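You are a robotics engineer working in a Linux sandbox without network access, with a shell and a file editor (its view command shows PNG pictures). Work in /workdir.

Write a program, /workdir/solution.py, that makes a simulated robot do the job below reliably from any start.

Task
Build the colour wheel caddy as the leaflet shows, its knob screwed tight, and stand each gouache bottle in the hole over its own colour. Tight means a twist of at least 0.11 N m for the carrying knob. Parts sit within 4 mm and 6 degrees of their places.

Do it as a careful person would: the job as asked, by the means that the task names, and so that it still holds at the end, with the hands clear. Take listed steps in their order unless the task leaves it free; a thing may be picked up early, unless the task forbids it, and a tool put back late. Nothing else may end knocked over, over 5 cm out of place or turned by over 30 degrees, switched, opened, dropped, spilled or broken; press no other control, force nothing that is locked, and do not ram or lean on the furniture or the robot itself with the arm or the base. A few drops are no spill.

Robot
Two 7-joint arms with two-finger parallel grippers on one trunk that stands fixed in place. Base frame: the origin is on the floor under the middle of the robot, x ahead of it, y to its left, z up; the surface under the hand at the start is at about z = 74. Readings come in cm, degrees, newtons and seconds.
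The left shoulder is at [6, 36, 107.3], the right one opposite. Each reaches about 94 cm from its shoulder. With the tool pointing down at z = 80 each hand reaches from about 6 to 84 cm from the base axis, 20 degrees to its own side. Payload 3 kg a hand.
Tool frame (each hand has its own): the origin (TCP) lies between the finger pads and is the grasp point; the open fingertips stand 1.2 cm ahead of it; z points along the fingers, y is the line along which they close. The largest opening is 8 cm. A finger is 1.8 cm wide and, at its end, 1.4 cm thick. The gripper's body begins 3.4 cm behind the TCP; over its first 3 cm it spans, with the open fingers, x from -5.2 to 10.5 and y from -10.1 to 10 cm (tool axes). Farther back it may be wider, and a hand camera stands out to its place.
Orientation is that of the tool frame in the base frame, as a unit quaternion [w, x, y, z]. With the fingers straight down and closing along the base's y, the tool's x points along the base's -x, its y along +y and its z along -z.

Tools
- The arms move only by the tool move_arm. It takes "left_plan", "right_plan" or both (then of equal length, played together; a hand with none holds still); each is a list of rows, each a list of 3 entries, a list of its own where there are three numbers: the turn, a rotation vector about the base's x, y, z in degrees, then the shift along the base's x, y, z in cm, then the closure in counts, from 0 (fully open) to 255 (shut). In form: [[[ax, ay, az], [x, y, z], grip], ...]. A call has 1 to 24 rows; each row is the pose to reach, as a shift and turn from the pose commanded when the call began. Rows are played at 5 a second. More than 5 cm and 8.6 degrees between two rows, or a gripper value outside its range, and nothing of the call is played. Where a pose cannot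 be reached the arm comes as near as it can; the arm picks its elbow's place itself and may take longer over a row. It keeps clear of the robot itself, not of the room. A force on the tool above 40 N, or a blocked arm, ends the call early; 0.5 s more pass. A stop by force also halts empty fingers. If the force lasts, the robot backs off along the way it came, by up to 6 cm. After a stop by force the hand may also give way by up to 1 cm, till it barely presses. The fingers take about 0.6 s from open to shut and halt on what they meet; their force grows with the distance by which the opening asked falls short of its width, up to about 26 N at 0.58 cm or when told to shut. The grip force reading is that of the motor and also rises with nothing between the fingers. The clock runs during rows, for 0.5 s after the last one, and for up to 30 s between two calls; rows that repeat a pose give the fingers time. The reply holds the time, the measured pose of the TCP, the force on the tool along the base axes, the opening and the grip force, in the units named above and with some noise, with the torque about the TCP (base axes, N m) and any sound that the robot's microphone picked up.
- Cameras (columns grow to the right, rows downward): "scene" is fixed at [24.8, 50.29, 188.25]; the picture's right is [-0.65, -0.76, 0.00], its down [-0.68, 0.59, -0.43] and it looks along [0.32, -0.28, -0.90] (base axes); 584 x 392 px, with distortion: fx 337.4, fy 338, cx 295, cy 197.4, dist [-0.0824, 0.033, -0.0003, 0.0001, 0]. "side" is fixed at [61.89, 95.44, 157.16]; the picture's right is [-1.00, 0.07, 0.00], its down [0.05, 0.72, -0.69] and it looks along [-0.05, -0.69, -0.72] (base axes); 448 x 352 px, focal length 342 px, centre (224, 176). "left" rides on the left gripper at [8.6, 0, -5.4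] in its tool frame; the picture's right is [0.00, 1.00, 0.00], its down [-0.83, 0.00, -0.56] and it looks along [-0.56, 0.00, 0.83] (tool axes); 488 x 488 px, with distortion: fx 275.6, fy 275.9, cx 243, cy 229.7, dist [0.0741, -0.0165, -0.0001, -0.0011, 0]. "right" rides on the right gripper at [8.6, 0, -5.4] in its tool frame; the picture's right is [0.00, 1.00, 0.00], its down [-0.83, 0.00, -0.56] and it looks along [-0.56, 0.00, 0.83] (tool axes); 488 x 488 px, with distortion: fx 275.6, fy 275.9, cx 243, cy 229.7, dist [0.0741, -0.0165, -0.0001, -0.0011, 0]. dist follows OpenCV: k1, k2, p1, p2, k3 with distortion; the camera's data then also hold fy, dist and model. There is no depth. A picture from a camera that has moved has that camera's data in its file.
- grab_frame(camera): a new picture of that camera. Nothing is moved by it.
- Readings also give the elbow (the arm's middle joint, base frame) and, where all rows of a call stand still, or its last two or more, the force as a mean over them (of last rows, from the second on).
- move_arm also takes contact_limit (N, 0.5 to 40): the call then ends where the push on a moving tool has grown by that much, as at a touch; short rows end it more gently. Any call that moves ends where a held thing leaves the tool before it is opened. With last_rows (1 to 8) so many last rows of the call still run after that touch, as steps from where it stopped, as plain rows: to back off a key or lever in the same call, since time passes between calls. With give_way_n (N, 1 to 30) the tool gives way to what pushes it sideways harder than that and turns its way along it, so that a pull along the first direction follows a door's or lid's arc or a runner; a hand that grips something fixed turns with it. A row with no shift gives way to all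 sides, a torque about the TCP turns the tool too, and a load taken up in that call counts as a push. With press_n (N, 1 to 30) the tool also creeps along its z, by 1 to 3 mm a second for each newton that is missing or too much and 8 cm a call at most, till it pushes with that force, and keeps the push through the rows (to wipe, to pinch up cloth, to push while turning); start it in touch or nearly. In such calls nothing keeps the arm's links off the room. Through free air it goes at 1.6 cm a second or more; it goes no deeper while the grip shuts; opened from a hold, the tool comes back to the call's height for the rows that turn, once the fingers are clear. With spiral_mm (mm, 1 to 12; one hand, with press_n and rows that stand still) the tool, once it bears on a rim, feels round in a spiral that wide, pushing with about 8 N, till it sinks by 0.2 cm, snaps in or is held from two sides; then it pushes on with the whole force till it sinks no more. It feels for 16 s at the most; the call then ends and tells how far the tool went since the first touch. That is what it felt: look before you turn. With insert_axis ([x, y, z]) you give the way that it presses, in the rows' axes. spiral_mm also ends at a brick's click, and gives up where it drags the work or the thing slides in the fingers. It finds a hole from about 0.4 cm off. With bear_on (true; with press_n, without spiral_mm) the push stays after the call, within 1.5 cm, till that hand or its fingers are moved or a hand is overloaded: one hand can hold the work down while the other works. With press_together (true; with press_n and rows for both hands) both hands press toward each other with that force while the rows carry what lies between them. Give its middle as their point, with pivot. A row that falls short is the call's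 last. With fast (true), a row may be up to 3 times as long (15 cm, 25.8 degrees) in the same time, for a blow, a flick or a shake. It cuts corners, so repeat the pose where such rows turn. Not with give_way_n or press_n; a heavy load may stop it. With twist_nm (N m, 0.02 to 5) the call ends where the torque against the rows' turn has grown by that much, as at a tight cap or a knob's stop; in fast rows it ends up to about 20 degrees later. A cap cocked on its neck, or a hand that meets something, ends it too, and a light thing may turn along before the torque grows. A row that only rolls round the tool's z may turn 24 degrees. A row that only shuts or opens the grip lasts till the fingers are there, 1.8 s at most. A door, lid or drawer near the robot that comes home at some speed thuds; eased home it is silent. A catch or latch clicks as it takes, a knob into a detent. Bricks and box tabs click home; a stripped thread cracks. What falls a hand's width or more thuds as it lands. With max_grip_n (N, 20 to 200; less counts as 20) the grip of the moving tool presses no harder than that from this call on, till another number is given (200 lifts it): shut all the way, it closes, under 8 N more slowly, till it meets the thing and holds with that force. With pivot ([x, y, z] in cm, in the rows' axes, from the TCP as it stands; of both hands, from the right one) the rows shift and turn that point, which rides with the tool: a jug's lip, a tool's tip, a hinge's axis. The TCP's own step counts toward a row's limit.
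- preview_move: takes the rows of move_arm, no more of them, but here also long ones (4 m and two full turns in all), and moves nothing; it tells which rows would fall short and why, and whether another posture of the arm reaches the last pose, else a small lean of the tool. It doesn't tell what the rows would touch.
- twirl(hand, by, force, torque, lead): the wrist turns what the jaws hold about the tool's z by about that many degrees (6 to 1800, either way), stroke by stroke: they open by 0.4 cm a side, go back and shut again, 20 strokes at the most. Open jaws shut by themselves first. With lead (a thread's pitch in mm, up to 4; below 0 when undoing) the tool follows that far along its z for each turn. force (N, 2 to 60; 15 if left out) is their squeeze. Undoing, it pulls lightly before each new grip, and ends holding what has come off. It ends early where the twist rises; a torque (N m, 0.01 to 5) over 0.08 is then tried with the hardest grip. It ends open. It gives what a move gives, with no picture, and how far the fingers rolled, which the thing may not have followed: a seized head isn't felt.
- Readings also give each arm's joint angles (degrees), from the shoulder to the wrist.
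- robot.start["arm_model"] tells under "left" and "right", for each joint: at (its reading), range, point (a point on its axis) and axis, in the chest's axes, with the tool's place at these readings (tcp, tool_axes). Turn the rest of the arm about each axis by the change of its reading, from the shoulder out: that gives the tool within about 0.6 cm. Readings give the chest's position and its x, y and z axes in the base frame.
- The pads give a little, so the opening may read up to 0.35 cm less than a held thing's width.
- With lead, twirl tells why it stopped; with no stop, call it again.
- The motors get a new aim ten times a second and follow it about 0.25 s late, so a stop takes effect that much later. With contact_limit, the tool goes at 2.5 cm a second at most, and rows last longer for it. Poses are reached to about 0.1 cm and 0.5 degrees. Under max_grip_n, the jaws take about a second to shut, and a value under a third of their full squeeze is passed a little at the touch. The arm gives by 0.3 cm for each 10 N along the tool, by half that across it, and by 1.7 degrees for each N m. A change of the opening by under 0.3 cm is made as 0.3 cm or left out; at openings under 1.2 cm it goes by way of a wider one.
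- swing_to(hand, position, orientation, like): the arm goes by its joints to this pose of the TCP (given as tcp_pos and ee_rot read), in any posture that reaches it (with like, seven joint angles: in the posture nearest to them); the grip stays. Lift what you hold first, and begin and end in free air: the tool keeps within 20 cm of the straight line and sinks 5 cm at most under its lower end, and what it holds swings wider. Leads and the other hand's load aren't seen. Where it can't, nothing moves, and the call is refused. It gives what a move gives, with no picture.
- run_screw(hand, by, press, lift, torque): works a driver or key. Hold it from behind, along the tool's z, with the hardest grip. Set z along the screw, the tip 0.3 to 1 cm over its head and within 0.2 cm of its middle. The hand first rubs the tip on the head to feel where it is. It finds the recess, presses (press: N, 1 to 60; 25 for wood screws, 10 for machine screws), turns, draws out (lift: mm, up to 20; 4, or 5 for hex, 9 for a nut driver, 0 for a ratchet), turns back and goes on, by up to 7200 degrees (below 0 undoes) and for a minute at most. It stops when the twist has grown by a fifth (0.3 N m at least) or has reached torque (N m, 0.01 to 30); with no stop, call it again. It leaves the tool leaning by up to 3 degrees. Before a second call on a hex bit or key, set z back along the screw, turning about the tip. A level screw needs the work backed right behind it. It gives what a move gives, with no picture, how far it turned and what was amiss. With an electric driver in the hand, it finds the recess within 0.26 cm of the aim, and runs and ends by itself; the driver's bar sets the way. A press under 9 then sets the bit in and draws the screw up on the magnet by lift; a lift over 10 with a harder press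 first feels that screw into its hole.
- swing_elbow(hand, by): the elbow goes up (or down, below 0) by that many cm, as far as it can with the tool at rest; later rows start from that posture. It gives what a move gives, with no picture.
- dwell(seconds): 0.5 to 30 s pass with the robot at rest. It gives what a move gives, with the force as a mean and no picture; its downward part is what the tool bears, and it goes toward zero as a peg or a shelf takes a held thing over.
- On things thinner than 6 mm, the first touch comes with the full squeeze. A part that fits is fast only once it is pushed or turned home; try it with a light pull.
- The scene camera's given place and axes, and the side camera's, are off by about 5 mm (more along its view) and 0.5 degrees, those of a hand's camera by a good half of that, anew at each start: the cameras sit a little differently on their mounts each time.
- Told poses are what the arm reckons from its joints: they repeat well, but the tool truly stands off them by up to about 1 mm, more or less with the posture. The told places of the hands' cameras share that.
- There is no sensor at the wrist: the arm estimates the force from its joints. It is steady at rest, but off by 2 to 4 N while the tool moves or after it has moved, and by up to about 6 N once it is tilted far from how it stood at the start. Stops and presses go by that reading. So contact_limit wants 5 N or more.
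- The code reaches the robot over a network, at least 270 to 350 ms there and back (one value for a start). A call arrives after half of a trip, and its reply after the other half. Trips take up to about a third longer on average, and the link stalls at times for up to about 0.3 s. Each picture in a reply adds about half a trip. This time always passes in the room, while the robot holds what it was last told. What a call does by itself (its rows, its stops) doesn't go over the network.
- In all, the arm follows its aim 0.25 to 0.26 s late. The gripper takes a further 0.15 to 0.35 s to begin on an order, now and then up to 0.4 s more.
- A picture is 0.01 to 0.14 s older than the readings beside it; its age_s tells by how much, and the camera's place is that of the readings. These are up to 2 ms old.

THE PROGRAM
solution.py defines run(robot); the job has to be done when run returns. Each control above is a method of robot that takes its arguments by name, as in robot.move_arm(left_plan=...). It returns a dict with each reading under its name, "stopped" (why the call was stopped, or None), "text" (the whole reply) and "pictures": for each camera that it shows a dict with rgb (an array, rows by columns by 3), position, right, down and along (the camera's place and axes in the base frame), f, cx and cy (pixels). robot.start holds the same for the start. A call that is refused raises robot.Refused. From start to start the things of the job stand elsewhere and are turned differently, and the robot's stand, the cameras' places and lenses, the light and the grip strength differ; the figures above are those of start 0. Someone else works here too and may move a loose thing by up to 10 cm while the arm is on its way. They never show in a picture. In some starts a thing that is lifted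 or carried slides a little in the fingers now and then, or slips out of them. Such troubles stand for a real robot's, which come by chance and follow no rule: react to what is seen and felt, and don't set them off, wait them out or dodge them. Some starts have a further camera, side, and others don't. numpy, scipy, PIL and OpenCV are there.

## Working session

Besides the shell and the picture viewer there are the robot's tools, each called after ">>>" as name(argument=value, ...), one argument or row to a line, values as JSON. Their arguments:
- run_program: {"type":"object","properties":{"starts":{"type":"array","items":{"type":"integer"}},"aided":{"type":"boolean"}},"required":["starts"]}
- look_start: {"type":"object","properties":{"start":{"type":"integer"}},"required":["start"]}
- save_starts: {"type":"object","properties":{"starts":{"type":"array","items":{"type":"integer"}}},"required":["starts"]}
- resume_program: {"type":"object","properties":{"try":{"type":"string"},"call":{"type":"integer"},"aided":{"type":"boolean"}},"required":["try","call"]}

Start 0 reads:
t: 0.0
left_tcp_pos: [54.41, 37.27, 100.01]
left_ee_rot: [-0.001, 0.0, 1.0, 0.0]
left_wrist_force: [0.0, 0.0, 0.0]
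left_torque: [0.0, 0.0, 0.0]
left_gripper_width: 8.0
left_grip_force: 0.1
left_joint angles: [-1.5, -5.5, 0.0, 136.3, 0.0, 49.3, -1.6]
left_elbow: [11.2, 36.11, 139.49]
right_tcp_pos: [63.06, -19.05, 102.42]
right_ee_rot: [0.0, 0.001, 1.0, 0.0]
right_wrist_force: [0.0, 0.0, 0.0]
right_torque: [0.0, 0.0, 0.0]
right_gripper_width: 8.0
right_grip_force: 0.0
right_joint angles: [12.5, 10.7, 4.2, 111.9, -0.9, 57.5, 17.2]
right_elbow: [19.49, -32.4, 136.78]
chest position: [0.01, -0.01, 107.31]
chest axes: [[1.0, -0.0004, 0.0], [0.0004, 1.0, 0.0], [0.0, 0.0, 1.0]]
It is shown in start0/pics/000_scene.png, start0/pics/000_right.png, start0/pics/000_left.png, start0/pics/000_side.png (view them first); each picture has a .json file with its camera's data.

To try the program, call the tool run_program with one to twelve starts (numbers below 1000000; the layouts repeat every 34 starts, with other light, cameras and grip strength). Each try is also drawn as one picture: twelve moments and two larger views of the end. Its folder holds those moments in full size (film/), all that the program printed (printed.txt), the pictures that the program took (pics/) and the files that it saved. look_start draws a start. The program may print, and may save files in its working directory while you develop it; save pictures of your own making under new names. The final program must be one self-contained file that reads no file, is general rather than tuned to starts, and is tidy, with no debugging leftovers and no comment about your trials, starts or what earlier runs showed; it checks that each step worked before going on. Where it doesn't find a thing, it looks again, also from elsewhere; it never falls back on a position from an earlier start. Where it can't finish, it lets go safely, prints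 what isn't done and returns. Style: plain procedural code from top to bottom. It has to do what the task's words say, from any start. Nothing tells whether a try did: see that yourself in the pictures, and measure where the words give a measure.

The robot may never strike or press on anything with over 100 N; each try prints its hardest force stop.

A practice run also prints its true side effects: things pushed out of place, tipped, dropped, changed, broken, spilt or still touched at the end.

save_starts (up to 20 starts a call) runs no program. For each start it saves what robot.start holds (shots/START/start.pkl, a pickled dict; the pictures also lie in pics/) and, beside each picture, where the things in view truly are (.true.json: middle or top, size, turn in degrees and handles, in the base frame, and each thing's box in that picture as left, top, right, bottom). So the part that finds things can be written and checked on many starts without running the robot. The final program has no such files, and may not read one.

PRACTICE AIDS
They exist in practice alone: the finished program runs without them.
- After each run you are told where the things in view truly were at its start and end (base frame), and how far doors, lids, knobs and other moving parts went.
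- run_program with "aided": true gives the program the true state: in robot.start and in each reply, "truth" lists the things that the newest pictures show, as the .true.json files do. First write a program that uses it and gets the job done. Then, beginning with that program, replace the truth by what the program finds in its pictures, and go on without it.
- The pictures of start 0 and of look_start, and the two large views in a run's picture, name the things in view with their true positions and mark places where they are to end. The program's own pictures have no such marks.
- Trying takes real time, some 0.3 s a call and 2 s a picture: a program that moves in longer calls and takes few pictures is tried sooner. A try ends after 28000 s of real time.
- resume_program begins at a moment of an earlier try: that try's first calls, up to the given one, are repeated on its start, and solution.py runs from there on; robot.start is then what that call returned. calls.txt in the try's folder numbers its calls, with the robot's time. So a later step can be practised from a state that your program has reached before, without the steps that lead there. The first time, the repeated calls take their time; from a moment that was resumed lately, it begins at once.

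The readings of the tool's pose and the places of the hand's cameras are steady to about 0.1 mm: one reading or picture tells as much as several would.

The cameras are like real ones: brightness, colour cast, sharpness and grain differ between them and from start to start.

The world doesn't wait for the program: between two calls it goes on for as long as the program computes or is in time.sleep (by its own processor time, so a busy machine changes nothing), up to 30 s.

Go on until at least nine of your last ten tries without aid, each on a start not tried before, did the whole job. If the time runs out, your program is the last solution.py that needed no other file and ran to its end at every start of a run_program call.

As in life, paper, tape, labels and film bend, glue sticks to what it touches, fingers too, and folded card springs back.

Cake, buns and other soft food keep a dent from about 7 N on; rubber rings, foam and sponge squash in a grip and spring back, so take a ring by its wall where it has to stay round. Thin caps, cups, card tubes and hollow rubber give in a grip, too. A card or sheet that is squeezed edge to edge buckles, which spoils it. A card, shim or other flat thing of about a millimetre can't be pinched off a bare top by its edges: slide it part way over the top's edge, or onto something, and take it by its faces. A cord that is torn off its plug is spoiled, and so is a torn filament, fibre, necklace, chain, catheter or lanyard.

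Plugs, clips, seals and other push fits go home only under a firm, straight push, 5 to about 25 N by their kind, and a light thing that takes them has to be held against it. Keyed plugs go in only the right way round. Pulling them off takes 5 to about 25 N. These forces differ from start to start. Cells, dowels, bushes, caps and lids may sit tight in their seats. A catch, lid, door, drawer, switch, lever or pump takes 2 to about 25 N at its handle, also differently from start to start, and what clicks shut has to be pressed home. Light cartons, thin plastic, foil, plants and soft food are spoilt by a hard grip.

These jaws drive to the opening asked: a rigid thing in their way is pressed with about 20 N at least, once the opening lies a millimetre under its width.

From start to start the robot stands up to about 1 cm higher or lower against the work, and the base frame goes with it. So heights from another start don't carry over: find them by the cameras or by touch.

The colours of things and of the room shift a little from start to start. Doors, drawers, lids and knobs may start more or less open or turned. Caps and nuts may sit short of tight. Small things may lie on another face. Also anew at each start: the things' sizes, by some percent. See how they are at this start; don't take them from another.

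```bash
cd /workdir; ls -laR . | head -50; cat start0/pics/*.json; nproc; python3 -V; python3 -c "import cv2, scipy, numpy; print(cv2.__version__, scipy.__version__, numpy.__version__)"
```

```text
.:
total 16
drwxr-xr-x  4 agent agent 4096 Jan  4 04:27 .
drwxr-xr-x 22 root  root  4096 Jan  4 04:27 ..
drwxr-xr-x  2 agent agent 4096 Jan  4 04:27 pics
drwxr-xr-x  3 agent agent 4096 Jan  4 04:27 start0

./pics:
total 8
drwxr-xr-x 2 agent agent 4096 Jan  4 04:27 .
drwxr-xr-x 4 agent agent 4096 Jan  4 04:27 ..

./start0:
total 12
drwxr-xr-x 3 agent agent 4096 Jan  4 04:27 .
drwxr-xr-x 4 agent agent 4096 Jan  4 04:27 ..
drwxr-xr-x 2 agent agent 4096 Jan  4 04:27 pics

./start0/pics:
total 1260
drwxr-xr-x 2 agent agent   4096 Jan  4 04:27 .
drwxr-xr-x 3 agent agent   4096 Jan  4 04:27 ..
-rw-r--r-- 1 agent agent    271 Jan  1  1970 000_left.json
-rw-r--r-- 1 agent agent 302450 Jan  1  1970 000_left.png
-rw-r--r-- 1 agent agent    274 Jan  1  1970 000_right.json
-rw-r--r-- 1 agent agent 291726 Jan  1  1970 000_right.png
-rw-r--r-- 1 agent agent    274 Jan  1  1970 000_scene.json
-rw-r--r-- 1 agent agent 387330 Jan  1  1970 000_scene.png
-rw-r--r-- 1 agent agent    195 Jan  1  1970 000_side.json
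-rw-r--r-- 1 agent agent 277583 Jan  1  1970 000_side.png
{"position": [45.84, 37.3, 105.47], "right": [0.001, 1.0, 0.0011], "down": [0.8281, -0.0014, 0.5607], "along": [0.5607, 0.0003, -0.8281], "f": 275.6, "cx": 243.0, "cy": 229.7, "fy": 275.9, "dist": [0.0741, -0.0165, -0.0001, -0.0011, 0], "model": "radial", "age_s": 0.035}{"position": [54.47, -19.09, 107.91], "right": [0.0013, 1.0, 0.0013], "down": [0.8274, -0.0018, 0.5616], "along": [0.5616, 0.0004, -0.8274], "f": 275.6, "cx": 243.0, "cy": 229.7, "fy": 275.9, "dist": [0.0741, -0.0165, -0.0001, -0.0011, 0], "model": "radial", "age_s": 0.055}{"position": [24.8, 50.29, 188.25], "right": [-0.6533, -0.7571, 0.0], "down": [-0.6845, 0.5906, -0.4273], "along": [0.3235, -0.2791, -0.9041], "f": 337.4, "cx": 295.0, "cy": 197.4, "fy": 338.0, "dist": [-0.0824, 0.033, -0.0003, 0.0001, 0], "model": "radial", "age_s": 0.041}{"position": [61.89, 95.44, 157.16], "right": [-0.9974, 0.0718, 0.0], "down": [0.052, 0.7228, -0.6891], "along": [-0.0495, -0.6874, -0.7246], "f": 341.5, "cx": 224.0, "cy": 176.0, "age_s": 0.036}2
Python 3.13.15
4.12.0 1.16.1 2.3.5
```

View /workdir/start0/pics/000_scene.png

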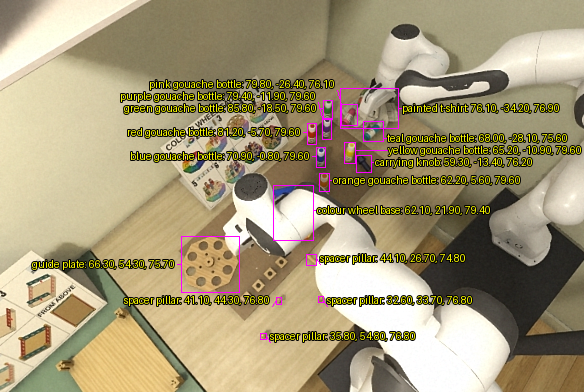

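View /workdir/start0/pics/000_right.png

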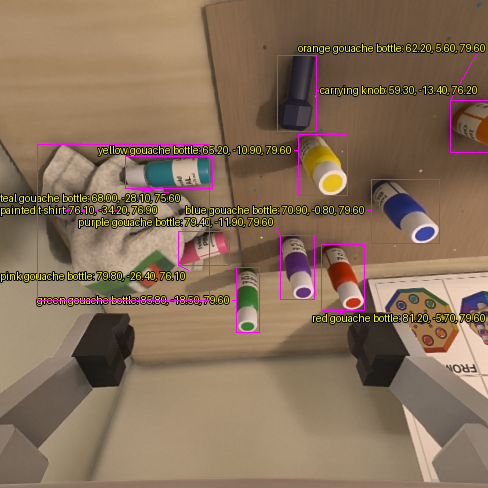

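View /workdir/start0/pics/000_left.png

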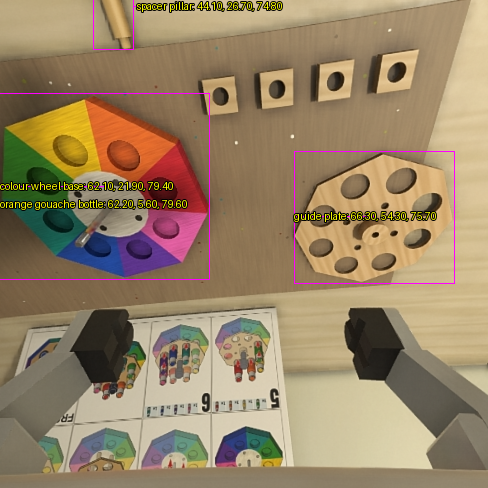

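View /workdir/start0/pics/000_side.png

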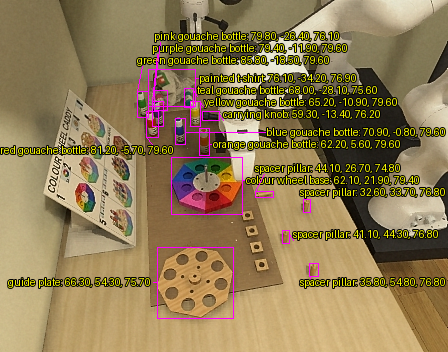

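>>> save_starts(
  starts=[0,1,2,3,4,5,6,7,8,9,10,11,12,13,14,15,16,17,18,19],
)

```text
shots/0: start.pkl, pics/000_scene.true.json, pics/000_right.true.json, pics/000_left.true.json, pics/000_side.true.json
shots/1: start.pkl, pics/000_scene.true.json, pics/000_right.true.json, pics/000_left.true.json, pics/000_side.true.json
shots/2: start.pkl, pics/000_scene.true.json, pics/000_right.true.json, pics/000_left.true.json, pics/000_side.true.json
shots/3: start.pkl, pics/000_scene.true.json, pics/000_right.true.json, pics/000_left.true.json, pics/000_side.true.json
shots/4: start.pkl, pics/000_scene.true.json, pics/000_right.true.json, pics/000_left.true.json, pics/000_side.true.json
shots/5: start.pkl, pics/000_scene.true.json, pics/000_right.true.json, pics/000_left.true.json, pics/000_side.true.json
shots/6: start.pkl, pics/000_scene.true.json, pics/000_right.true.json, pics/000_left.true.json, pics/000_side.true.json
shots/7: start.pkl, pics/000_scene.true.json, pics/000_right.true.json, pics/000_left.true.json, pics/000_side.true.json
shots/8: start.pkl, pics/000_scene.true.json, pics/000_right.true.json, pics/000_left.true.json, pics/000_side.true.json
shots/9: start.pkl, pics/000_scene.true.json, pics/000_right.true.json, pics/000_left.true.json, pics/000_side.true.json
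shots/10: start.pkl, pics/000_scene.true.json, pics/000_right.true.json, pics/000_left.true.json, pics/000_side.true.json
shots/11: start.pkl, pics/000_scene.true.json, pics/000_right.true.json, pics/000_left.true.json, pics/000_side.true.json
shots/12: start.pkl, pics/000_scene.true.json, pics/000_right.true.json, pics/000_left.true.json, pics/000_side.true.json
shots/13: start.pkl, pics/000_scene.true.json, pics/000_right.true.json, pics/000_left.true.json, pics/000_side.true.json
shots/14: start.pkl, pics/000_scene.true.json, pics/000_right.true.json, pics/000_left.true.json, pics/000_side.true.json
shots/15: start.pkl, pics/000_scene.true.json, pics/000_right.true.json, pics/000_left.true.json, pics/000_side.true.json
shots/16: start.pkl, pics/000_scene.true.json, pics/000_right.true.json, pics/000_left.true.json, pics/000_side.true.json
shots/17: start.pkl, pics/000_scene.true.json, pics/000_right.true.json, pics/000_left.true.json, pics/000_side.true.json
shots/18: start.pkl, pics/000_scene.true.json, pics/000_right.true.json, pics/000_left.true.json, pics/000_side.true.json
shots/19: start.pkl, pics/000_scene.true.json, pics/000_right.true.json, pics/000_left.true.json, pics/000_side.true.json
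```

```bash
cd /workdir; ls shots/0 shots/0/pics; cat shots/0/pics/000_scene.true.json; echo; python3 -c "
import pickle
d=pickle.load(open('shots/0/start.pkl','rb'))
for k,v in d.items():
    if k=='pictures':
        for c,p in v.items(): print(c,{kk:(vv.shape if kk=='rgb' else vv) for kk,vv in p.items()})
    else: print(k,repr(v))
"
```

```text
shots/0:
pics
start.pkl

shots/0/pics:
000_left.json
000_left.png
000_left.true.json
000_right.json
000_right.png
000_right.true.json
000_scene.json
000_scene.png
000_scene.true.json
000_side.json
000_side.png
000_side.true.json
{"time_s": 0.0, "things": [{"name": "colour wheel base", "centre": [62.1, 21.9, 79.4], "size": [21.0, 21.0, 9.6], "yaw": 18.0, "tilt": 0, "foot_top_z": [74.6, 84.2], "box": [273, 185, 313, 240]}, {"name": "spacer pillar", "centre": [35.8, 54.8, 76.8], "size": [1.5, 1.5, 5.6], "yaw": 166.0, "tilt": 0, "foot_top_z": [74.0, 79.6], "box": [260, 333, 266, 339]}, {"name": "spacer pillar", "centre": [41.1, 44.3, 76.8], "size": [1.5, 1.5, 5.6], "yaw": -67.0, "tilt": 0, "foot_top_z": [74.0, 79.6], "box": [276, 297, 281, 304]}, {"name": "spacer pillar", "centre": [32.6, 33.7, 76.8], "size": [1.5, 1.5, 5.6], "yaw": 30.0, "tilt": 0, "foot_top_z": [74.0, 79.6], "box": [318, 296, 323, 302]}, {"name": "spacer pillar", "centre": [44.1, 26.7, 74.8], "size": [1.5, 1.5, 5.6], "yaw": 98.0, "tilt": 90, "foot_top_z": [73.8, 75.8], "box": [306, 254, 316, 265]}, {"name": "guide plate", "centre": [66.3, 54.3, 75.7], "size": [18.2, 18.2, 2.2], "yaw": -150.0, "tilt": 0, "foot_top_z": [74.6, 76.8], "box": [181, 236, 239, 292]}, {"name": "red gouache bottle", "centre": [81.2, -5.7, 79.6], "size": [3.2, 3.2, 10.0], "yaw": 145.0, "tilt": 0, "foot_top_z": [74.6, 84.6], "box": [307, 123, 316, 144]}, {"name": "orange gouache bottle",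 "centre": [62.2, 5.6, 79.6], "size": [3.2, 3.2, 10.0], "yaw": 154.0, "tilt": 0, "foot_top_z": [74.6, 84.6], "box": [319, 173, 329, 191]}, {"name": "yellow gouache bottle", "centre": [65.2, -10.9, 79.6], "size": [3.2, 3.2, 10.0], "yaw": 89.0, "tilt": 0, "foot_top_z": [74.6, 84.6], "box": [344, 142, 355, 163]}, {"name": "green gouache bottle", "centre": [85.8, -18.5, 79.6], "size": [3.2, 3.2, 10.0], "yaw": -27.0, "tilt": 0, "foot_top_z": [74.6, 84.6], "box": [323, 100, 332, 119]}, {"name": "teal gouache bottle", "centre": [68.0, -28.1, 75.6], "size": [3.2, 3.2, 10.0], "yaw": -175.0, "tilt": 90, "foot_top_z": [73.3, 77.8], "box": [363, 121, 383, 141]}, {"name": "blue gouache bottle", "centre": [70.9, -0.8, 79.6], "size": [3.2, 3.2, 10.0], "yaw": 101.0, "tilt": 0, "foot_top_z": [74.6, 84.6], "box": [316, 147, 325, 167]}, {"name": "purple gouache bottle", "centre": [79.4, -11.9, 79.6], "size": [3.2, 3.2, 10.0], "yaw": -36.0, "tilt": 0, "foot_top_z": [74.6, 84.6], "box": [322, 118, 331, 139]}, {"name": "pink gouache bottle", "centre": [79.8, -26.4, 76.1], "size": [3.2, 3.2, 10.0], "yaw": 15.0, "tilt": 84, "foot_top_z": [73.8, 78.4], "box": [341, 104, 357, 125]}, {"name": "carrying knob", "centre": [59.3, -13.4, 76.2], "size": [3.6, 3.6, 6.5], "yaw": 175.0, "tilt": 81, "foot_top_z": [73.9, 78.5], "box": [356, 155, 371, 172]}, {"name": "painted t-shirt", "centre": [76.1, -34.2, 76.9], "corners": [[64.9, -40.0, 74.8], [73.6, -44.6, 74.2], [85.1, -25.9, 74.4], [80.0, -23.4, 74.2]], "top_z": 84.3, "own_corners": [[74.7, -26.2, 74.2], [76.3, -33.4, 74.1], [66.9, -40.1, 74.1], [83.1, -27.8, 74.1]], "lies_open": 0.21, "neck": [74.7, -42.8, 74.5], "box": [340, 88, 398, 128]}]}
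stopped None
text 't: 0.0\nleft_tcp_pos: [54.41, 37.27, 100.01]\nleft_ee_rot: [-0.001, 0.0, 1.0, 0.0]\nleft_wrist_force: [0.0, 0.0, 0.0]\nleft_torque: [0.0, 0.0, 0.0]\nleft_gripper_width: 8.0\nleft_grip_force: 0.1\nleft_joint angles: [-1.5, -5.5, 0.0, 136.3, 0.0, 49.3, -1.6]\nleft_elbow: [11.2, 36.11, 139.49]\nright_tcp_pos: [63.06, -19.05, 102.42]\nright_ee_rot: [0.0, 0.001, 1.0, 0.0]\nright_wrist_force: [0.0, 0.0, 0.0]\nright_torque: [0.0, 0.0, 0.0]\nright_gripper_width: 8.0\nright_grip_force: 0.0\nright_joint angles: [12.5, 10.7, 4.2, 111.9, -0.9, 57.5, 17.2]\nright_elbow: [19.49, -32.4, 136.78]\nchest position: [0.01, -0.01, 107.31]\nchest axes: [[1.0, -0.0004, 0.0], [0.0004, 1.0, 0.0], [0.0, 0.0, 1.0]]'
t 0.0
left_tcp_pos [54.41, 37.27, 100.01]
left_ee_rot [-0.001, 0.0, 1.0, 0.0]
left_wrist_force [0.0, 0.0, 0.0]
left_torque [0.0, 0.0, 0.0]
left_gripper_width 8.0
left_grip_force 0.1
left_joint angles [-1.5, -5.5, 0.0, 136.3, 0.0, 49.3, -1.6]
left_elbow [11.2, 36.11, 139.49]
right_tcp_pos [63.06, -19.05, 102.42]
right_ee_rot [0.0, 0.001, 1.0, 0.0]
right_wrist_force [0.0, 0.0, 0.0]
right_torque [0.0, 0.0, 0.0]
right_gripper_width 8.0
right_grip_force 0.0
right_joint angles [12.5, 10.7, 4.2, 111.9, -0.9, 57.5, 17.2]
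right_elbow [19.49, -32.4, 136.78]
chest position [0.01, -0.01, 107.31]
chest axes [[1.0, -0.0004, 0.0], [0.0004, 1.0, 0.0], [0.0, 0.0, 1.0]]
scene {'position': array([ 24.8 ,  50.29, 188.25]), 'right': array([-0.6533, -0.7571,  0.    ]), 'down': array([-0.6845,  0.5906, -0.4273]), 'along': array([ 0.3235, -0.2791, -0.9041]), 'f': 337.4, 'cx': 295.0, 'cy': 197.4, 'fy': 338.0, 'dist': array([-0.0824,  0.033 , -0.0003,  0.0001,  0.    ]), 'model': 'radial', 'age_s': 0.041, 'rgb': (392, 584, 3)}
right {'position': array([ 54.47, -19.09, 107.91]), 'right': array([0.0013, 1.    , 0.0013]), 'down': array([ 0.8274, -0.0018,  0.5616]), 'along': array([ 5.616e-01,  4.000e-04, -8.274e-01]), 'f': 275.6, 'cx': 243.0, 'cy': 229.7, 'fy': 275.9, 'dist': array([ 0.0741, -0.0165, -0.0001, -0.0011,  0.    ]), 'model': 'radial', 'age_s': 0.055, 'rgb': (488, 488, 3)}
left {'position': array([ 45.84,  37.3 , 105.47]), 'right': array([0.001 , 1.    , 0.0011]), 'down': array([ 0.8281, -0.0014,  0.5607]), 'along': array([ 5.607e-01,  3.000e-04, -8.281e-01]), 'f': 275.6, 'cx': 243.0, 'cy': 229.7, 'fy': 275.9, 'dist': array([ 0.0741, -0.0165, -0.0001, -0.0011,  0.    ]), 'model': 'radial', 'age_s': 0.035, 'rgb': (488, 488, 3)}
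side {'position': array([ 61.89,  95.44, 157.16]), 'right': array([-0.9974,  0.0718,  0.    ]), 'down': array([ 0.052 ,  0.7228, -0.6891]), 'along': array([-0.0495, -0.6874, -0.7246]), 'f': 341.5, 'cx': 224.0, 'cy': 176.0, 'age_s': 0.036, 'rgb': (352, 448, 3)}
arm_model {'left': {'at': [-1.51, -5.54, -0.03, 136.3, 0.01, 49.3, -1.57], 'range': [[-164.0, 164.0], [-99.0, 99.0], [-164.0, 164.0], [6.0, 174.0], [-164.0, 164.0], [-33.0, 179.0], [-209.0, 119.0]], 'point': [[6.0, 36.0, 0.0], [6.0, 36.0, 0.0], [2.95, 35.92, 31.45], [11.16, 36.14, 32.25], [45.62, 37.07, 13.43], [45.62, 37.07, 13.43], [54.41, 37.3, 2.72]], 'axis': [[0.0, 0.0, -1.0], [-0.0263, 0.9997, 0.0], [0.0965, 0.0025, -0.9953], [-0.0269, 0.9996, -0.0001], [-0.7572, -0.0203, 0.6529], [-0.027, 0.9996, -0.0002], [0.001, 0.0002, 1.0]], 'slides': [False, False, False, False, False, False, False], 'tcp': [54.39, 37.3, -7.28], 'tool_axes': [[-1.0, 0.0004, 0.001], [0.0004, 1.0, -0.0002], [-0.001, -0.0002, -1.0]]}, 'right': {'at': [12.53, 10.66, 4.23, 111.93, -0.92, 57.46, 17.22], 'range': [[-164.0, 164.0], [-99.0, 99.0], [-164.0, 164.0], [6.0, 174.0], [-164.0, 164.0], [-33.0, 179.0], [-209.0, 119.0]], 'point': [[6.0, -36.0, 0.0], [6.0, -36.0, 0.0], [11.71, -34.73, 31.05], [19.47, -32.38, 29.53], [54.67, -21.63, 15.82], [54.67, -21.63, 15.82], [63.07, -19.03, 5.12]], 'axis': [[0.0, 0.0, 1.0], [-0.217, 0.9762, 0.0], [0.1805, 0.0401, 0.9827], [-0.2872, 0.9578, 0.0136], [0.8052, 0.2491, -0.5382], [-0.2955, 0.9554, 0.0001], [-0.0003, 0.0, -1.0]], 'slides': [False, False, False, False, False, False, False], 'tcp': [63.07, -19.03, -4.88], 'tool_axes': [[-1.0, 0.0006, 0.0003], [0.0006, 1.0, 0.0], [-0.0003, 0.0, -1.0]]}}
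```

>>> save_starts(
  starts=[20,21,22,23,24,25,26,27,28,29,30,31,32,33],
)

```text
shots/20: start.pkl, pics/000_scene.true.json, pics/000_right.true.json, pics/000_left.true.json, pics/000_side.true.json
shots/21: start.pkl, pics/000_scene.true.json, pics/000_right.true.json, pics/000_left.true.json, pics/000_side.true.json
shots/22: start.pkl, pics/000_scene.true.json, pics/000_right.true.json, pics/000_left.true.json, pics/000_side.true.json
shots/23: start.pkl, pics/000_scene.true.json, pics/000_right.true.json, pics/000_left.true.json, pics/000_side.true.json
shots/24: start.pkl, pics/000_scene.true.json, pics/000_right.true.json, pics/000_left.true.json, pics/000_side.true.json
shots/25: start.pkl, pics/000_scene.true.json, pics/000_right.true.json, pics/000_left.true.json, pics/000_side.true.json
shots/26: start.pkl, pics/000_scene.true.json, pics/000_right.true.json, pics/000_left.true.json, pics/000_side.true.json
shots/27: start.pkl, pics/000_scene.true.json, pics/000_right.true.json, pics/000_left.true.json, pics/000_side.true.json
shots/28: start.pkl, pics/000_scene.true.json, pics/000_right.true.json, pics/000_left.true.json, pics/000_side.true.json
shots/29: start.pkl, pics/000_scene.true.json, pics/000_right.true.json, pics/000_left.true.json, pics/000_side.true.json
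shots/30: start.pkl, pics/000_scene.true.json, pics/000_right.true.json, pics/000_left.true.json, pics/000_side.true.json
shots/31: start.pkl, pics/000_scene.true.json, pics/000_right.true.json, pics/000_left.true.json, pics/000_side.true.json
shots/32: start.pkl, pics/000_scene.true.json, pics/000_right.true.json, pics/000_left.true.json, pics/000_side.true.json
shots/33: start.pkl, pics/000_scene.true.json, pics/000_right.true.json, pics/000_left.true.json, pics/000_side.true.json
```

```bash
cd /workdir; mkdir -p v; cat > mont.py <<'E'
import sys,cv2,numpy as np
def mont(files,out,cols=3,scale=1.0,labels=None):
    ims=[cv2.imread(f) if isinstance(f,str) else f for f in files]
    ims=[cv2.resize(i,None,fx=scale,fy=scale,interpolation=cv2.INTER_CUBIC if scale>1 else cv2.INTER_AREA) for i in ims]
    h=max(i.shape[0] for i in ims); w=max(i.shape[1] for i in ims)
    rows=(len(ims)+cols-1)//cols
    M=np.zeros((rows*h,cols*w,3),np.uint8)
    for k,i in enumerate(ims):
        r,c=divmod(k,cols); M[r*h:r*h+i.shape[0],c*w:c*w+i.shape[1]]=i
        if labels: cv2.putText(M,str(labels[k]),(c*w+3,r*h+14),0,0.5,(0,255,255),1)
    cv2.imwrite(out,M)
if __name__=='__main__':
    mont(sys.argv[4:],sys.argv[1],int(sys.argv[2]),float(sys.argv[3]),[f.split('/')[-1] for f in sys.argv[4:]])
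E
python3 -c "
from mont import *
mont([f'shots/{i}/pics/000_scene.png' for i in range(9)],'v/a.png',3,1.0,list(range(9)))
mont([f'shots/{i}/pics/000_left.png' for i in range(12)],'v/b.png',4,1.0,list(range(12)))
"
python3 - <<'E'
import json,glob
for s in range(34):
    T={}
    for f in sorted(glob.glob(f'/workdir/shots/{s}/pics/*.true.json')):
        for t in json.load(open(f))['things']:
            T[(t['name'],tuple(t['centre']))]=t
    print('==',s)
    print('; '.join(f"{k[0].replace(' gouache bottle','').replace('colour wheel ','').replace('spacer ','')} {t['centre']} y{t.get('yaw',0):.0f} t{t.get('tilt')}" for k,t in T.items()) if s<6 else '')
    print({k[0]:t.get('size') for k,t in T.items() if k[0] in('colour wheel base','spacer pillar','guide plate','carrying knob','red gouache bottle')}, sorted(set(k[0] for k in T if 'bottle' not in k[0])-{'colour wheel base','spacer pillar','guide plate','carrying knob'}))
E
```

```text
== 0
base [62.1, 21.9, 79.4] y18 t0; pillar [35.8, 54.8, 76.8] y166 t0; pillar [41.1, 44.3, 76.8] y-67 t0; pillar [32.6, 33.7, 76.8] y30 t0; pillar [44.1, 26.7, 74.8] y98 t90; guide plate [66.3, 54.3, 75.7] y-150 t0; red [81.2, -5.7, 79.6] y145 t0; orange [62.2, 5.6, 79.6] y154 t0; yellow [65.2, -10.9, 79.6] y89 t0; green [85.8, -18.5, 79.6] y-27 t0; teal [68.0, -28.1, 75.6] y-175 t90; blue [70.9, -0.8, 79.6] y101 t0; purple [79.4, -11.9, 79.6] y-36 t0; pink [79.8, -26.4, 76.1] y15 t84; carrying knob [59.3, -13.4, 76.2] y175 t81; painted t-shirt [76.1, -34.2, 76.9] y0 tNone
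{'colour wheel base': [21.0, 21.0, 9.6], 'spacer pillar': [1.5, 1.5, 5.6], 'guide plate': [18.2, 18.2, 2.2], 'red gouache bottle': [3.2, 3.2, 10.0], 'carrying knob': [3.6, 3.6, 6.5]} ['painted t-shirt']
== 1
base [72.5, 5.0, 79.3] y90 t0; pillar [67.5, 38.0, 77.3] y-137 t0; pillar [52.1, 31.2, 76.7] y-10 t0; pillar [55.7, 28.0, 76.7] y-76 t0; pillar [53.2, -2.9, 76.7] y-78 t0; guide plate [82.5, 28.6, 75.6] y162 t0; red [86.8, -35.3, 79.5] y-137 t0; orange [86.8, -1.9, 79.5] y78 t0; yellow [68.8, -36.9, 79.5] y35 t0; green [75.8, -29.8, 79.5] y58 t0; teal [67.5, -28.4, 79.5] y-121 t0; blue [72.8, -13.3, 79.5] y80 t0; purple [83.8, -23.1, 79.5] y-110 t0; pink [73.0, -22.7, 79.5] y104 t0; carrying knob [49.6, -22.5, 75.5] y121 t80; caddy project board [74.0, 1.2, 74.8] y-96 t0
{'colour wheel base': [21.0, 21.0, 9.6], 'spacer pillar': [1.5, 1.5, 5.6], 'guide plate': [18.2, 18.2, 2.2], 'red gouache bottle': [3.2, 3.2, 9.9], 'carrying knob': [3.6, 3.6, 6.5]} ['caddy project board']
== 2
base [64.7, 4.7, 79.1] y89 t0; pillar [49.1, 42.1, 77.2] y-1 t0; pillar [46.7, 29.3, 76.7] y66 t0; pillar [47.1, 35.5, 76.7] y-150 t0; pillar [46.7, 0.6, 76.7] y-66 t0; guide plate [68.3, 45.0, 75.7] y-108 t0; red [64.3, -12.8, 79.3] y-65 t0; orange [79.8, 1.9, 79.3] y-33 t0; yellow [89.1, -25.0, 75.6] y-86 t90; green [81.2, -12.0, 79.3] y-81 t0; teal [70.7, -28.6, 78.7] y22 t0; blue [80.0, 9.5, 79.3] y170 t0; purple [76.4, -14.7, 79.3] y167 t0; pink [83.4, -28.1, 78.7] y-87 t0; carrying knob [57.0, -34.7, 75.6] y-161 t80; caddy project board [65.6, 11.7, 74.9] y-86 t0
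{'colour wheel base': [19.5, 19.5, 8.9], 'spacer pillar': [1.4, 1.4, 5.2], 'guide plate': [17.0, 17.0, 2.0], 'red gouache bottle': [3.0, 3.0, 9.3], 'carrying knob': [3.3, 3.3, 6.0]} ['caddy project board']
== 3
base [69.0, 5.4, 80.0] y-91 t0; pillar [57.9, 46.4, 77.3] y157 t0; pillar [54.9, 35.8, 77.9] y1 t0; pillar [62.9, 45.3, 77.9] y-111 t0; pillar [49.4, 9.9, 77.3] y-25 t0; guide plate [75.0, 27.6, 76.2] y100 t0; red [72.7, -32.9, 80.1] y-31 t0; orange [84.2, 3.9, 80.1] y119 t0; yellow [73.6, -27.3, 80.1] y-165 t0; green [66.2, -33.2, 80.1] y-105 t0; teal [65.7, -27.3, 80.1] y116 t0; blue [85.9, -7.6, 80.1] y-162 t0; purple [79.8, -27.8, 80.1] y-167 t0; pink [82.5, -34.3, 80.1] y-63 t0; carrying knob [53.0, -16.0, 76.6] y122 t72; caddy project board [71.0, 5.4, 75.4] y-91 t0
{'colour wheel base': [21.0, 21.0, 9.6], 'spacer pillar': [1.5, 1.5, 5.6], 'guide plate': [18.3, 18.3, 2.2], 'red gouache bottle': [3.2, 3.2, 10.0], 'carrying knob': [3.6, 3.6, 6.5]} ['caddy project board']
== 4
base [71.2, -0.2, 79.1] y-96 t0; pillar [61.3, 34.4, 77.2] y52 t0; pillar [53.0, 20.2, 76.7] y-49 t0; pillar [57.4, 19.3, 76.7] y-127 t0; pillar [56.1, 6.0, 76.7] y89 t0; guide plate [78.0, 25.9, 75.6] y71 t0; red [75.9, -44.4, 76.0] y11 t84; orange [82.8, -16.0, 79.3] y41 t0; yellow [76.6, -27.0, 79.3] y-179 t0; green [67.1, -34.9, 79.3] y-46 t0; teal [66.6, -17.7, 79.3] y-96 t0; blue [75.4, -18.2, 79.3] y-105 t0; purple [93.1, -32.1, 75.5] y-95 t90; pink [71.7, -26.0, 79.3] y-108 t0; carrying knob [58.2, -25.1, 76.1] y111 t81; caddy project board [73.0, -0.4, 74.9] y-96 t0
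{'colour wheel base': [19.7, 19.7, 9.0], 'spacer pillar': [1.4, 1.4, 5.2], 'guide plate': [17.1, 17.1, 2.1], 'red gouache bottle': [3.0, 3.0, 9.4], 'carrying knob': [3.4, 3.4, 6.1]} ['caddy project board']
== 5
base [66.8, 13.9, 80.0] y-87 t0; pillar [53.0, 54.3, 77.4] y47 t0; pillar [57.9, 49.5, 78.0] y-154 t0; pillar [51.7, 41.6, 78.0] y50 t0; pillar [39.8, 21.1, 77.4] y-44 t0; guide plate [73.1, 45.1, 76.3] y-151 t0; red [85.9, -15.8, 80.2] y128 t0; orange [77.0, -5.9, 80.2] y-171 t0; yellow [79.8, -22.1, 80.2] y-140 t0; green [67.3, -23.9, 80.2] y-101 t0; teal [70.8, -8.8, 80.2] y-157 t0; blue [85.1, 8.7, 80.2] y-88 t0; purple [78.3, -14.2, 80.2] y-120 t0; pink [93.1, -31.5, 76.2] y-174 t90; carrying knob [65.4, -18.5, 76.8] y-37 t81; painted t-shirt [76.6, -39.5, 77.8] y0 tNone
{'colour wheel base': [20.9, 20.9, 9.5], 'spacer pillar': [1.5, 1.5, 5.5], 'guide plate': [18.1, 18.1, 2.2], 'red gouache bottle': [3.2, 3.2, 9.9], 'carrying knob': [3.6, 3.6, 6.4]} ['painted t-shirt']
== 6

{'colour wheel base': [20.9, 20.9, 9.5], 'spacer pillar': [1.5, 1.5, 5.5], 'guide plate': [18.1, 18.1, 2.2], 'red gouache bottle': [3.2, 3.2, 9.9], 'carrying knob': [3.6, 3.6, 6.4]} ['caddy project board']
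== 7

{'colour wheel base': [20.6, 20.6, 9.4], 'spacer pillar': [1.5, 1.5, 5.5], 'guide plate': [17.9, 17.9, 2.2], 'red gouache bottle': [3.1, 3.1, 9.8], 'carrying knob': [3.5, 3.5, 6.4]} ['painted t-shirt']
== 8

{'colour wheel base': [19.9, 19.9, 9.1], 'spacer pillar': [1.4, 1.4, 5.3], 'guide plate': [17.3, 17.3, 2.1], 'red gouache bottle': [3.0, 3.0, 9.4], 'carrying knob': [3.4, 3.4, 6.1]} ['caddy project board']
== 9

{'colour wheel base': [20.2, 20.2, 9.2], 'spacer pillar': [1.4, 1.4, 5.4], 'guide plate': [17.6, 17.6, 2.1], 'red gouache bottle': [3.1, 3.1, 9.6], 'carrying knob': [3.5, 3.5, 6.2]} ['caddy project board']
== 10

{'colour wheel base': [20.0, 20.0, 9.2], 'spacer pillar': [1.4, 1.4, 5.3], 'guide plate': [17.4, 17.4, 2.1], 'red gouache bottle': [3.0, 3.0, 9.5], 'carrying knob': [3.4, 3.4, 6.2]} ['caddy project board']
== 11

{'colour wheel base': [21.1, 21.1, 9.6], 'spacer pillar': [1.5, 1.5, 5.6], 'guide plate': [18.3, 18.3, 2.2], 'red gouache bottle': [3.2, 3.2, 10.0], 'carrying knob': [3.6, 3.6, 6.5]} ['caddy project board']
== 12

{'colour wheel base': [19.9, 19.9, 9.1], 'spacer pillar': [1.4, 1.4, 5.3], 'guide plate': [17.3, 17.3, 2.1], 'red gouache bottle': [3.0, 3.0, 9.4], 'carrying knob': [3.4, 3.4, 6.1]} ['caddy project board']
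== 13

{'colour wheel base': [20.4, 20.4, 9.3], 'spacer pillar': [1.5, 1.5, 5.4], 'guide plate': [17.7, 17.7, 2.1], 'red gouache bottle': [3.1, 3.1, 9.7], 'carrying knob': [3.5, 3.5, 6.3]} ['caddy project board']
== 14

{'colour wheel base': [20.2, 20.2, 9.2], 'spacer pillar': [1.4, 1.4, 5.4], 'guide plate': [17.5, 17.5, 2.1], 'red gouache bottle': [3.1, 3.1, 9.6], 'carrying knob': [3.4, 3.4, 6.2]} ['painted t-shirt']
== 15

{'colour wheel base': [20.2, 20.2, 9.2], 'spacer pillar': [1.4, 1.4, 5.4], 'guide plate': [17.6, 17.6, 2.1], 'red gouache bottle': [3.1, 3.1, 9.6], 'carrying knob': [3.5, 3.5, 6.2]} ['painted t-shirt']
== 16

{'colour wheel base': [19.6, 19.6, 9.0], 'spacer pillar': [1.4, 1.4, 5.2], 'guide plate': [17.0, 17.0, 2.0], 'red gouache bottle': [3.0, 3.0, 9.3], 'carrying knob': [3.4, 3.4, 6.1]} ['caddy project board']
== 17

{'colour wheel base': [20.3, 20.3, 9.3], 'spacer pillar': [1.4, 1.4, 5.4], 'guide plate': [17.6, 17.6, 2.1], 'red gouache bottle': [3.1, 3.1, 9.6], 'carrying knob': [3.5, 3.5, 6.3]} ['caddy project board']
== 18

{'colour wheel base': [19.9, 19.9, 9.1], 'spacer pillar': [1.4, 1.4, 5.3], 'guide plate': [17.2, 17.2, 2.1], 'red gouache bottle': [3.0, 3.0, 9.4], 'carrying knob': [3.4, 3.4, 6.1]} ['caddy project board']
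== 19

{'colour wheel base': [20.9, 20.9, 9.6], 'spacer pillar': [1.5, 1.5, 5.6], 'guide plate': [18.2, 18.2, 2.2], 'red gouache bottle': [3.2, 3.2, 9.9], 'carrying knob': [3.6, 3.6, 6.5]} ['caddy project board']
== 20

{'colour wheel base': [19.5, 19.5, 8.9], 'spacer pillar': [1.4, 1.4, 5.2], 'guide plate': [17.0, 17.0, 2.0], 'red gouache bottle': [3.0, 3.0, 9.3], 'carrying knob': [3.3, 3.3, 6.0]} ['caddy project board']
== 21

{'colour wheel base': [20.7, 20.7, 9.4], 'spacer pillar': [1.5, 1.5, 5.5], 'guide plate': [18.0, 18.0, 2.2], 'red gouache bottle': [3.1, 3.1, 9.8], 'carrying knob': [3.5, 3.5, 6.4]} ['caddy project board']
== 22

{'colour wheel base': [20.5, 20.5, 9.4], 'spacer pillar': [1.5, 1.5, 5.4], 'guide plate': [17.8, 17.8, 2.1], 'red gouache bottle': [3.1, 3.1, 9.7], 'carrying knob': [3.5, 3.5, 6.3]} ['caddy project board']
== 23

{'colour wheel base': [19.7, 19.7, 9.0], 'spacer pillar': [1.4, 1.4, 5.2], 'guide plate': [17.1, 17.1, 2.1], 'red gouache bottle': [3.0, 3.0, 9.3], 'carrying knob': [3.4, 3.4, 6.1]} ['caddy project board']
== 24

{'colour wheel base': [21.0, 21.0, 9.6], 'spacer pillar': [1.5, 1.5, 5.6], 'guide plate': [18.3, 18.3, 2.2], 'red gouache bottle': [3.2, 3.2, 10.0], 'carrying knob': [3.6, 3.6, 6.5]} ['caddy project board']
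== 25

{'colour wheel base': [20.3, 20.3, 9.3], 'spacer pillar': [1.4, 1.4, 5.4], 'guide plate': [17.7, 17.7, 2.1], 'red gouache bottle': [3.1, 3.1, 9.7], 'carrying knob': [3.5, 3.5, 6.3]} ['painted t-shirt']
== 26

{'colour wheel base': [19.8, 19.8, 9.0], 'spacer pillar': [1.4, 1.4, 5.3], 'guide plate': [17.2, 17.2, 2.1], 'red gouache bottle': [3.0, 3.0, 9.4], 'carrying knob': [3.4, 3.4, 6.1]} ['caddy project board']
== 27

{'colour wheel base': [19.8, 19.8, 9.0], 'spacer pillar': [1.4, 1.4, 5.3], 'guide plate': [17.2, 17.2, 2.1], 'red gouache bottle': [3.0, 3.0, 9.4], 'carrying knob': [3.4, 3.4, 6.1]} ['caddy project board']
== 28

{'colour wheel base': [20.7, 20.7, 9.4], 'spacer pillar': [1.5, 1.5, 5.5], 'guide plate': [18.0, 18.0, 2.2], 'red gouache bottle': [3.1, 3.1, 9.8], 'carrying knob': [3.5, 3.5, 6.4]} ['painted t-shirt']
== 29

{'colour wheel base': [20.9, 20.9, 9.5], 'spacer pillar': [1.5, 1.5, 5.6], 'guide plate': [18.1, 18.1, 2.2], 'red gouache bottle': [3.2, 3.2, 9.9], 'carrying knob': [3.6, 3.6, 6.4]} ['caddy project board']
== 30

{'colour wheel base': [20.9, 20.9, 9.6], 'spacer pillar': [1.5, 1.5, 5.6], 'guide plate': [18.2, 18.2, 2.2], 'red gouache bottle': [3.2, 3.2, 9.9], 'carrying knob': [3.6, 3.6, 6.5]} ['caddy project board']
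== 31

{'colour wheel base': [20.5, 20.5, 9.4], 'spacer pillar': [1.5, 1.5, 5.4], 'guide plate': [17.8, 17.8, 2.1], 'red gouache bottle': [3.1, 3.1, 9.7], 'carrying knob': [3.5, 3.5, 6.3]} ['caddy project board']
== 32

{'colour wheel base': [20.4, 20.4, 9.3], 'spacer pillar': [1.5, 1.5, 5.4], 'guide plate': [17.7, 17.7, 2.1], 'red gouache bottle': [3.1, 3.1, 9.7], 'carrying knob': [3.5, 3.5, 6.3]} ['caddy project board']
== 33

{'colour wheel base': [19.6, 19.6, 9.0], 'spacer pillar': [1.4, 1.4, 5.2], 'guide plate': [17.1, 17.1, 2.1], 'red gouache bottle': [3.0, 3.0, 9.3], 'carrying knob': [3.4, 3.4, 6.1]} ['caddy project board']
```

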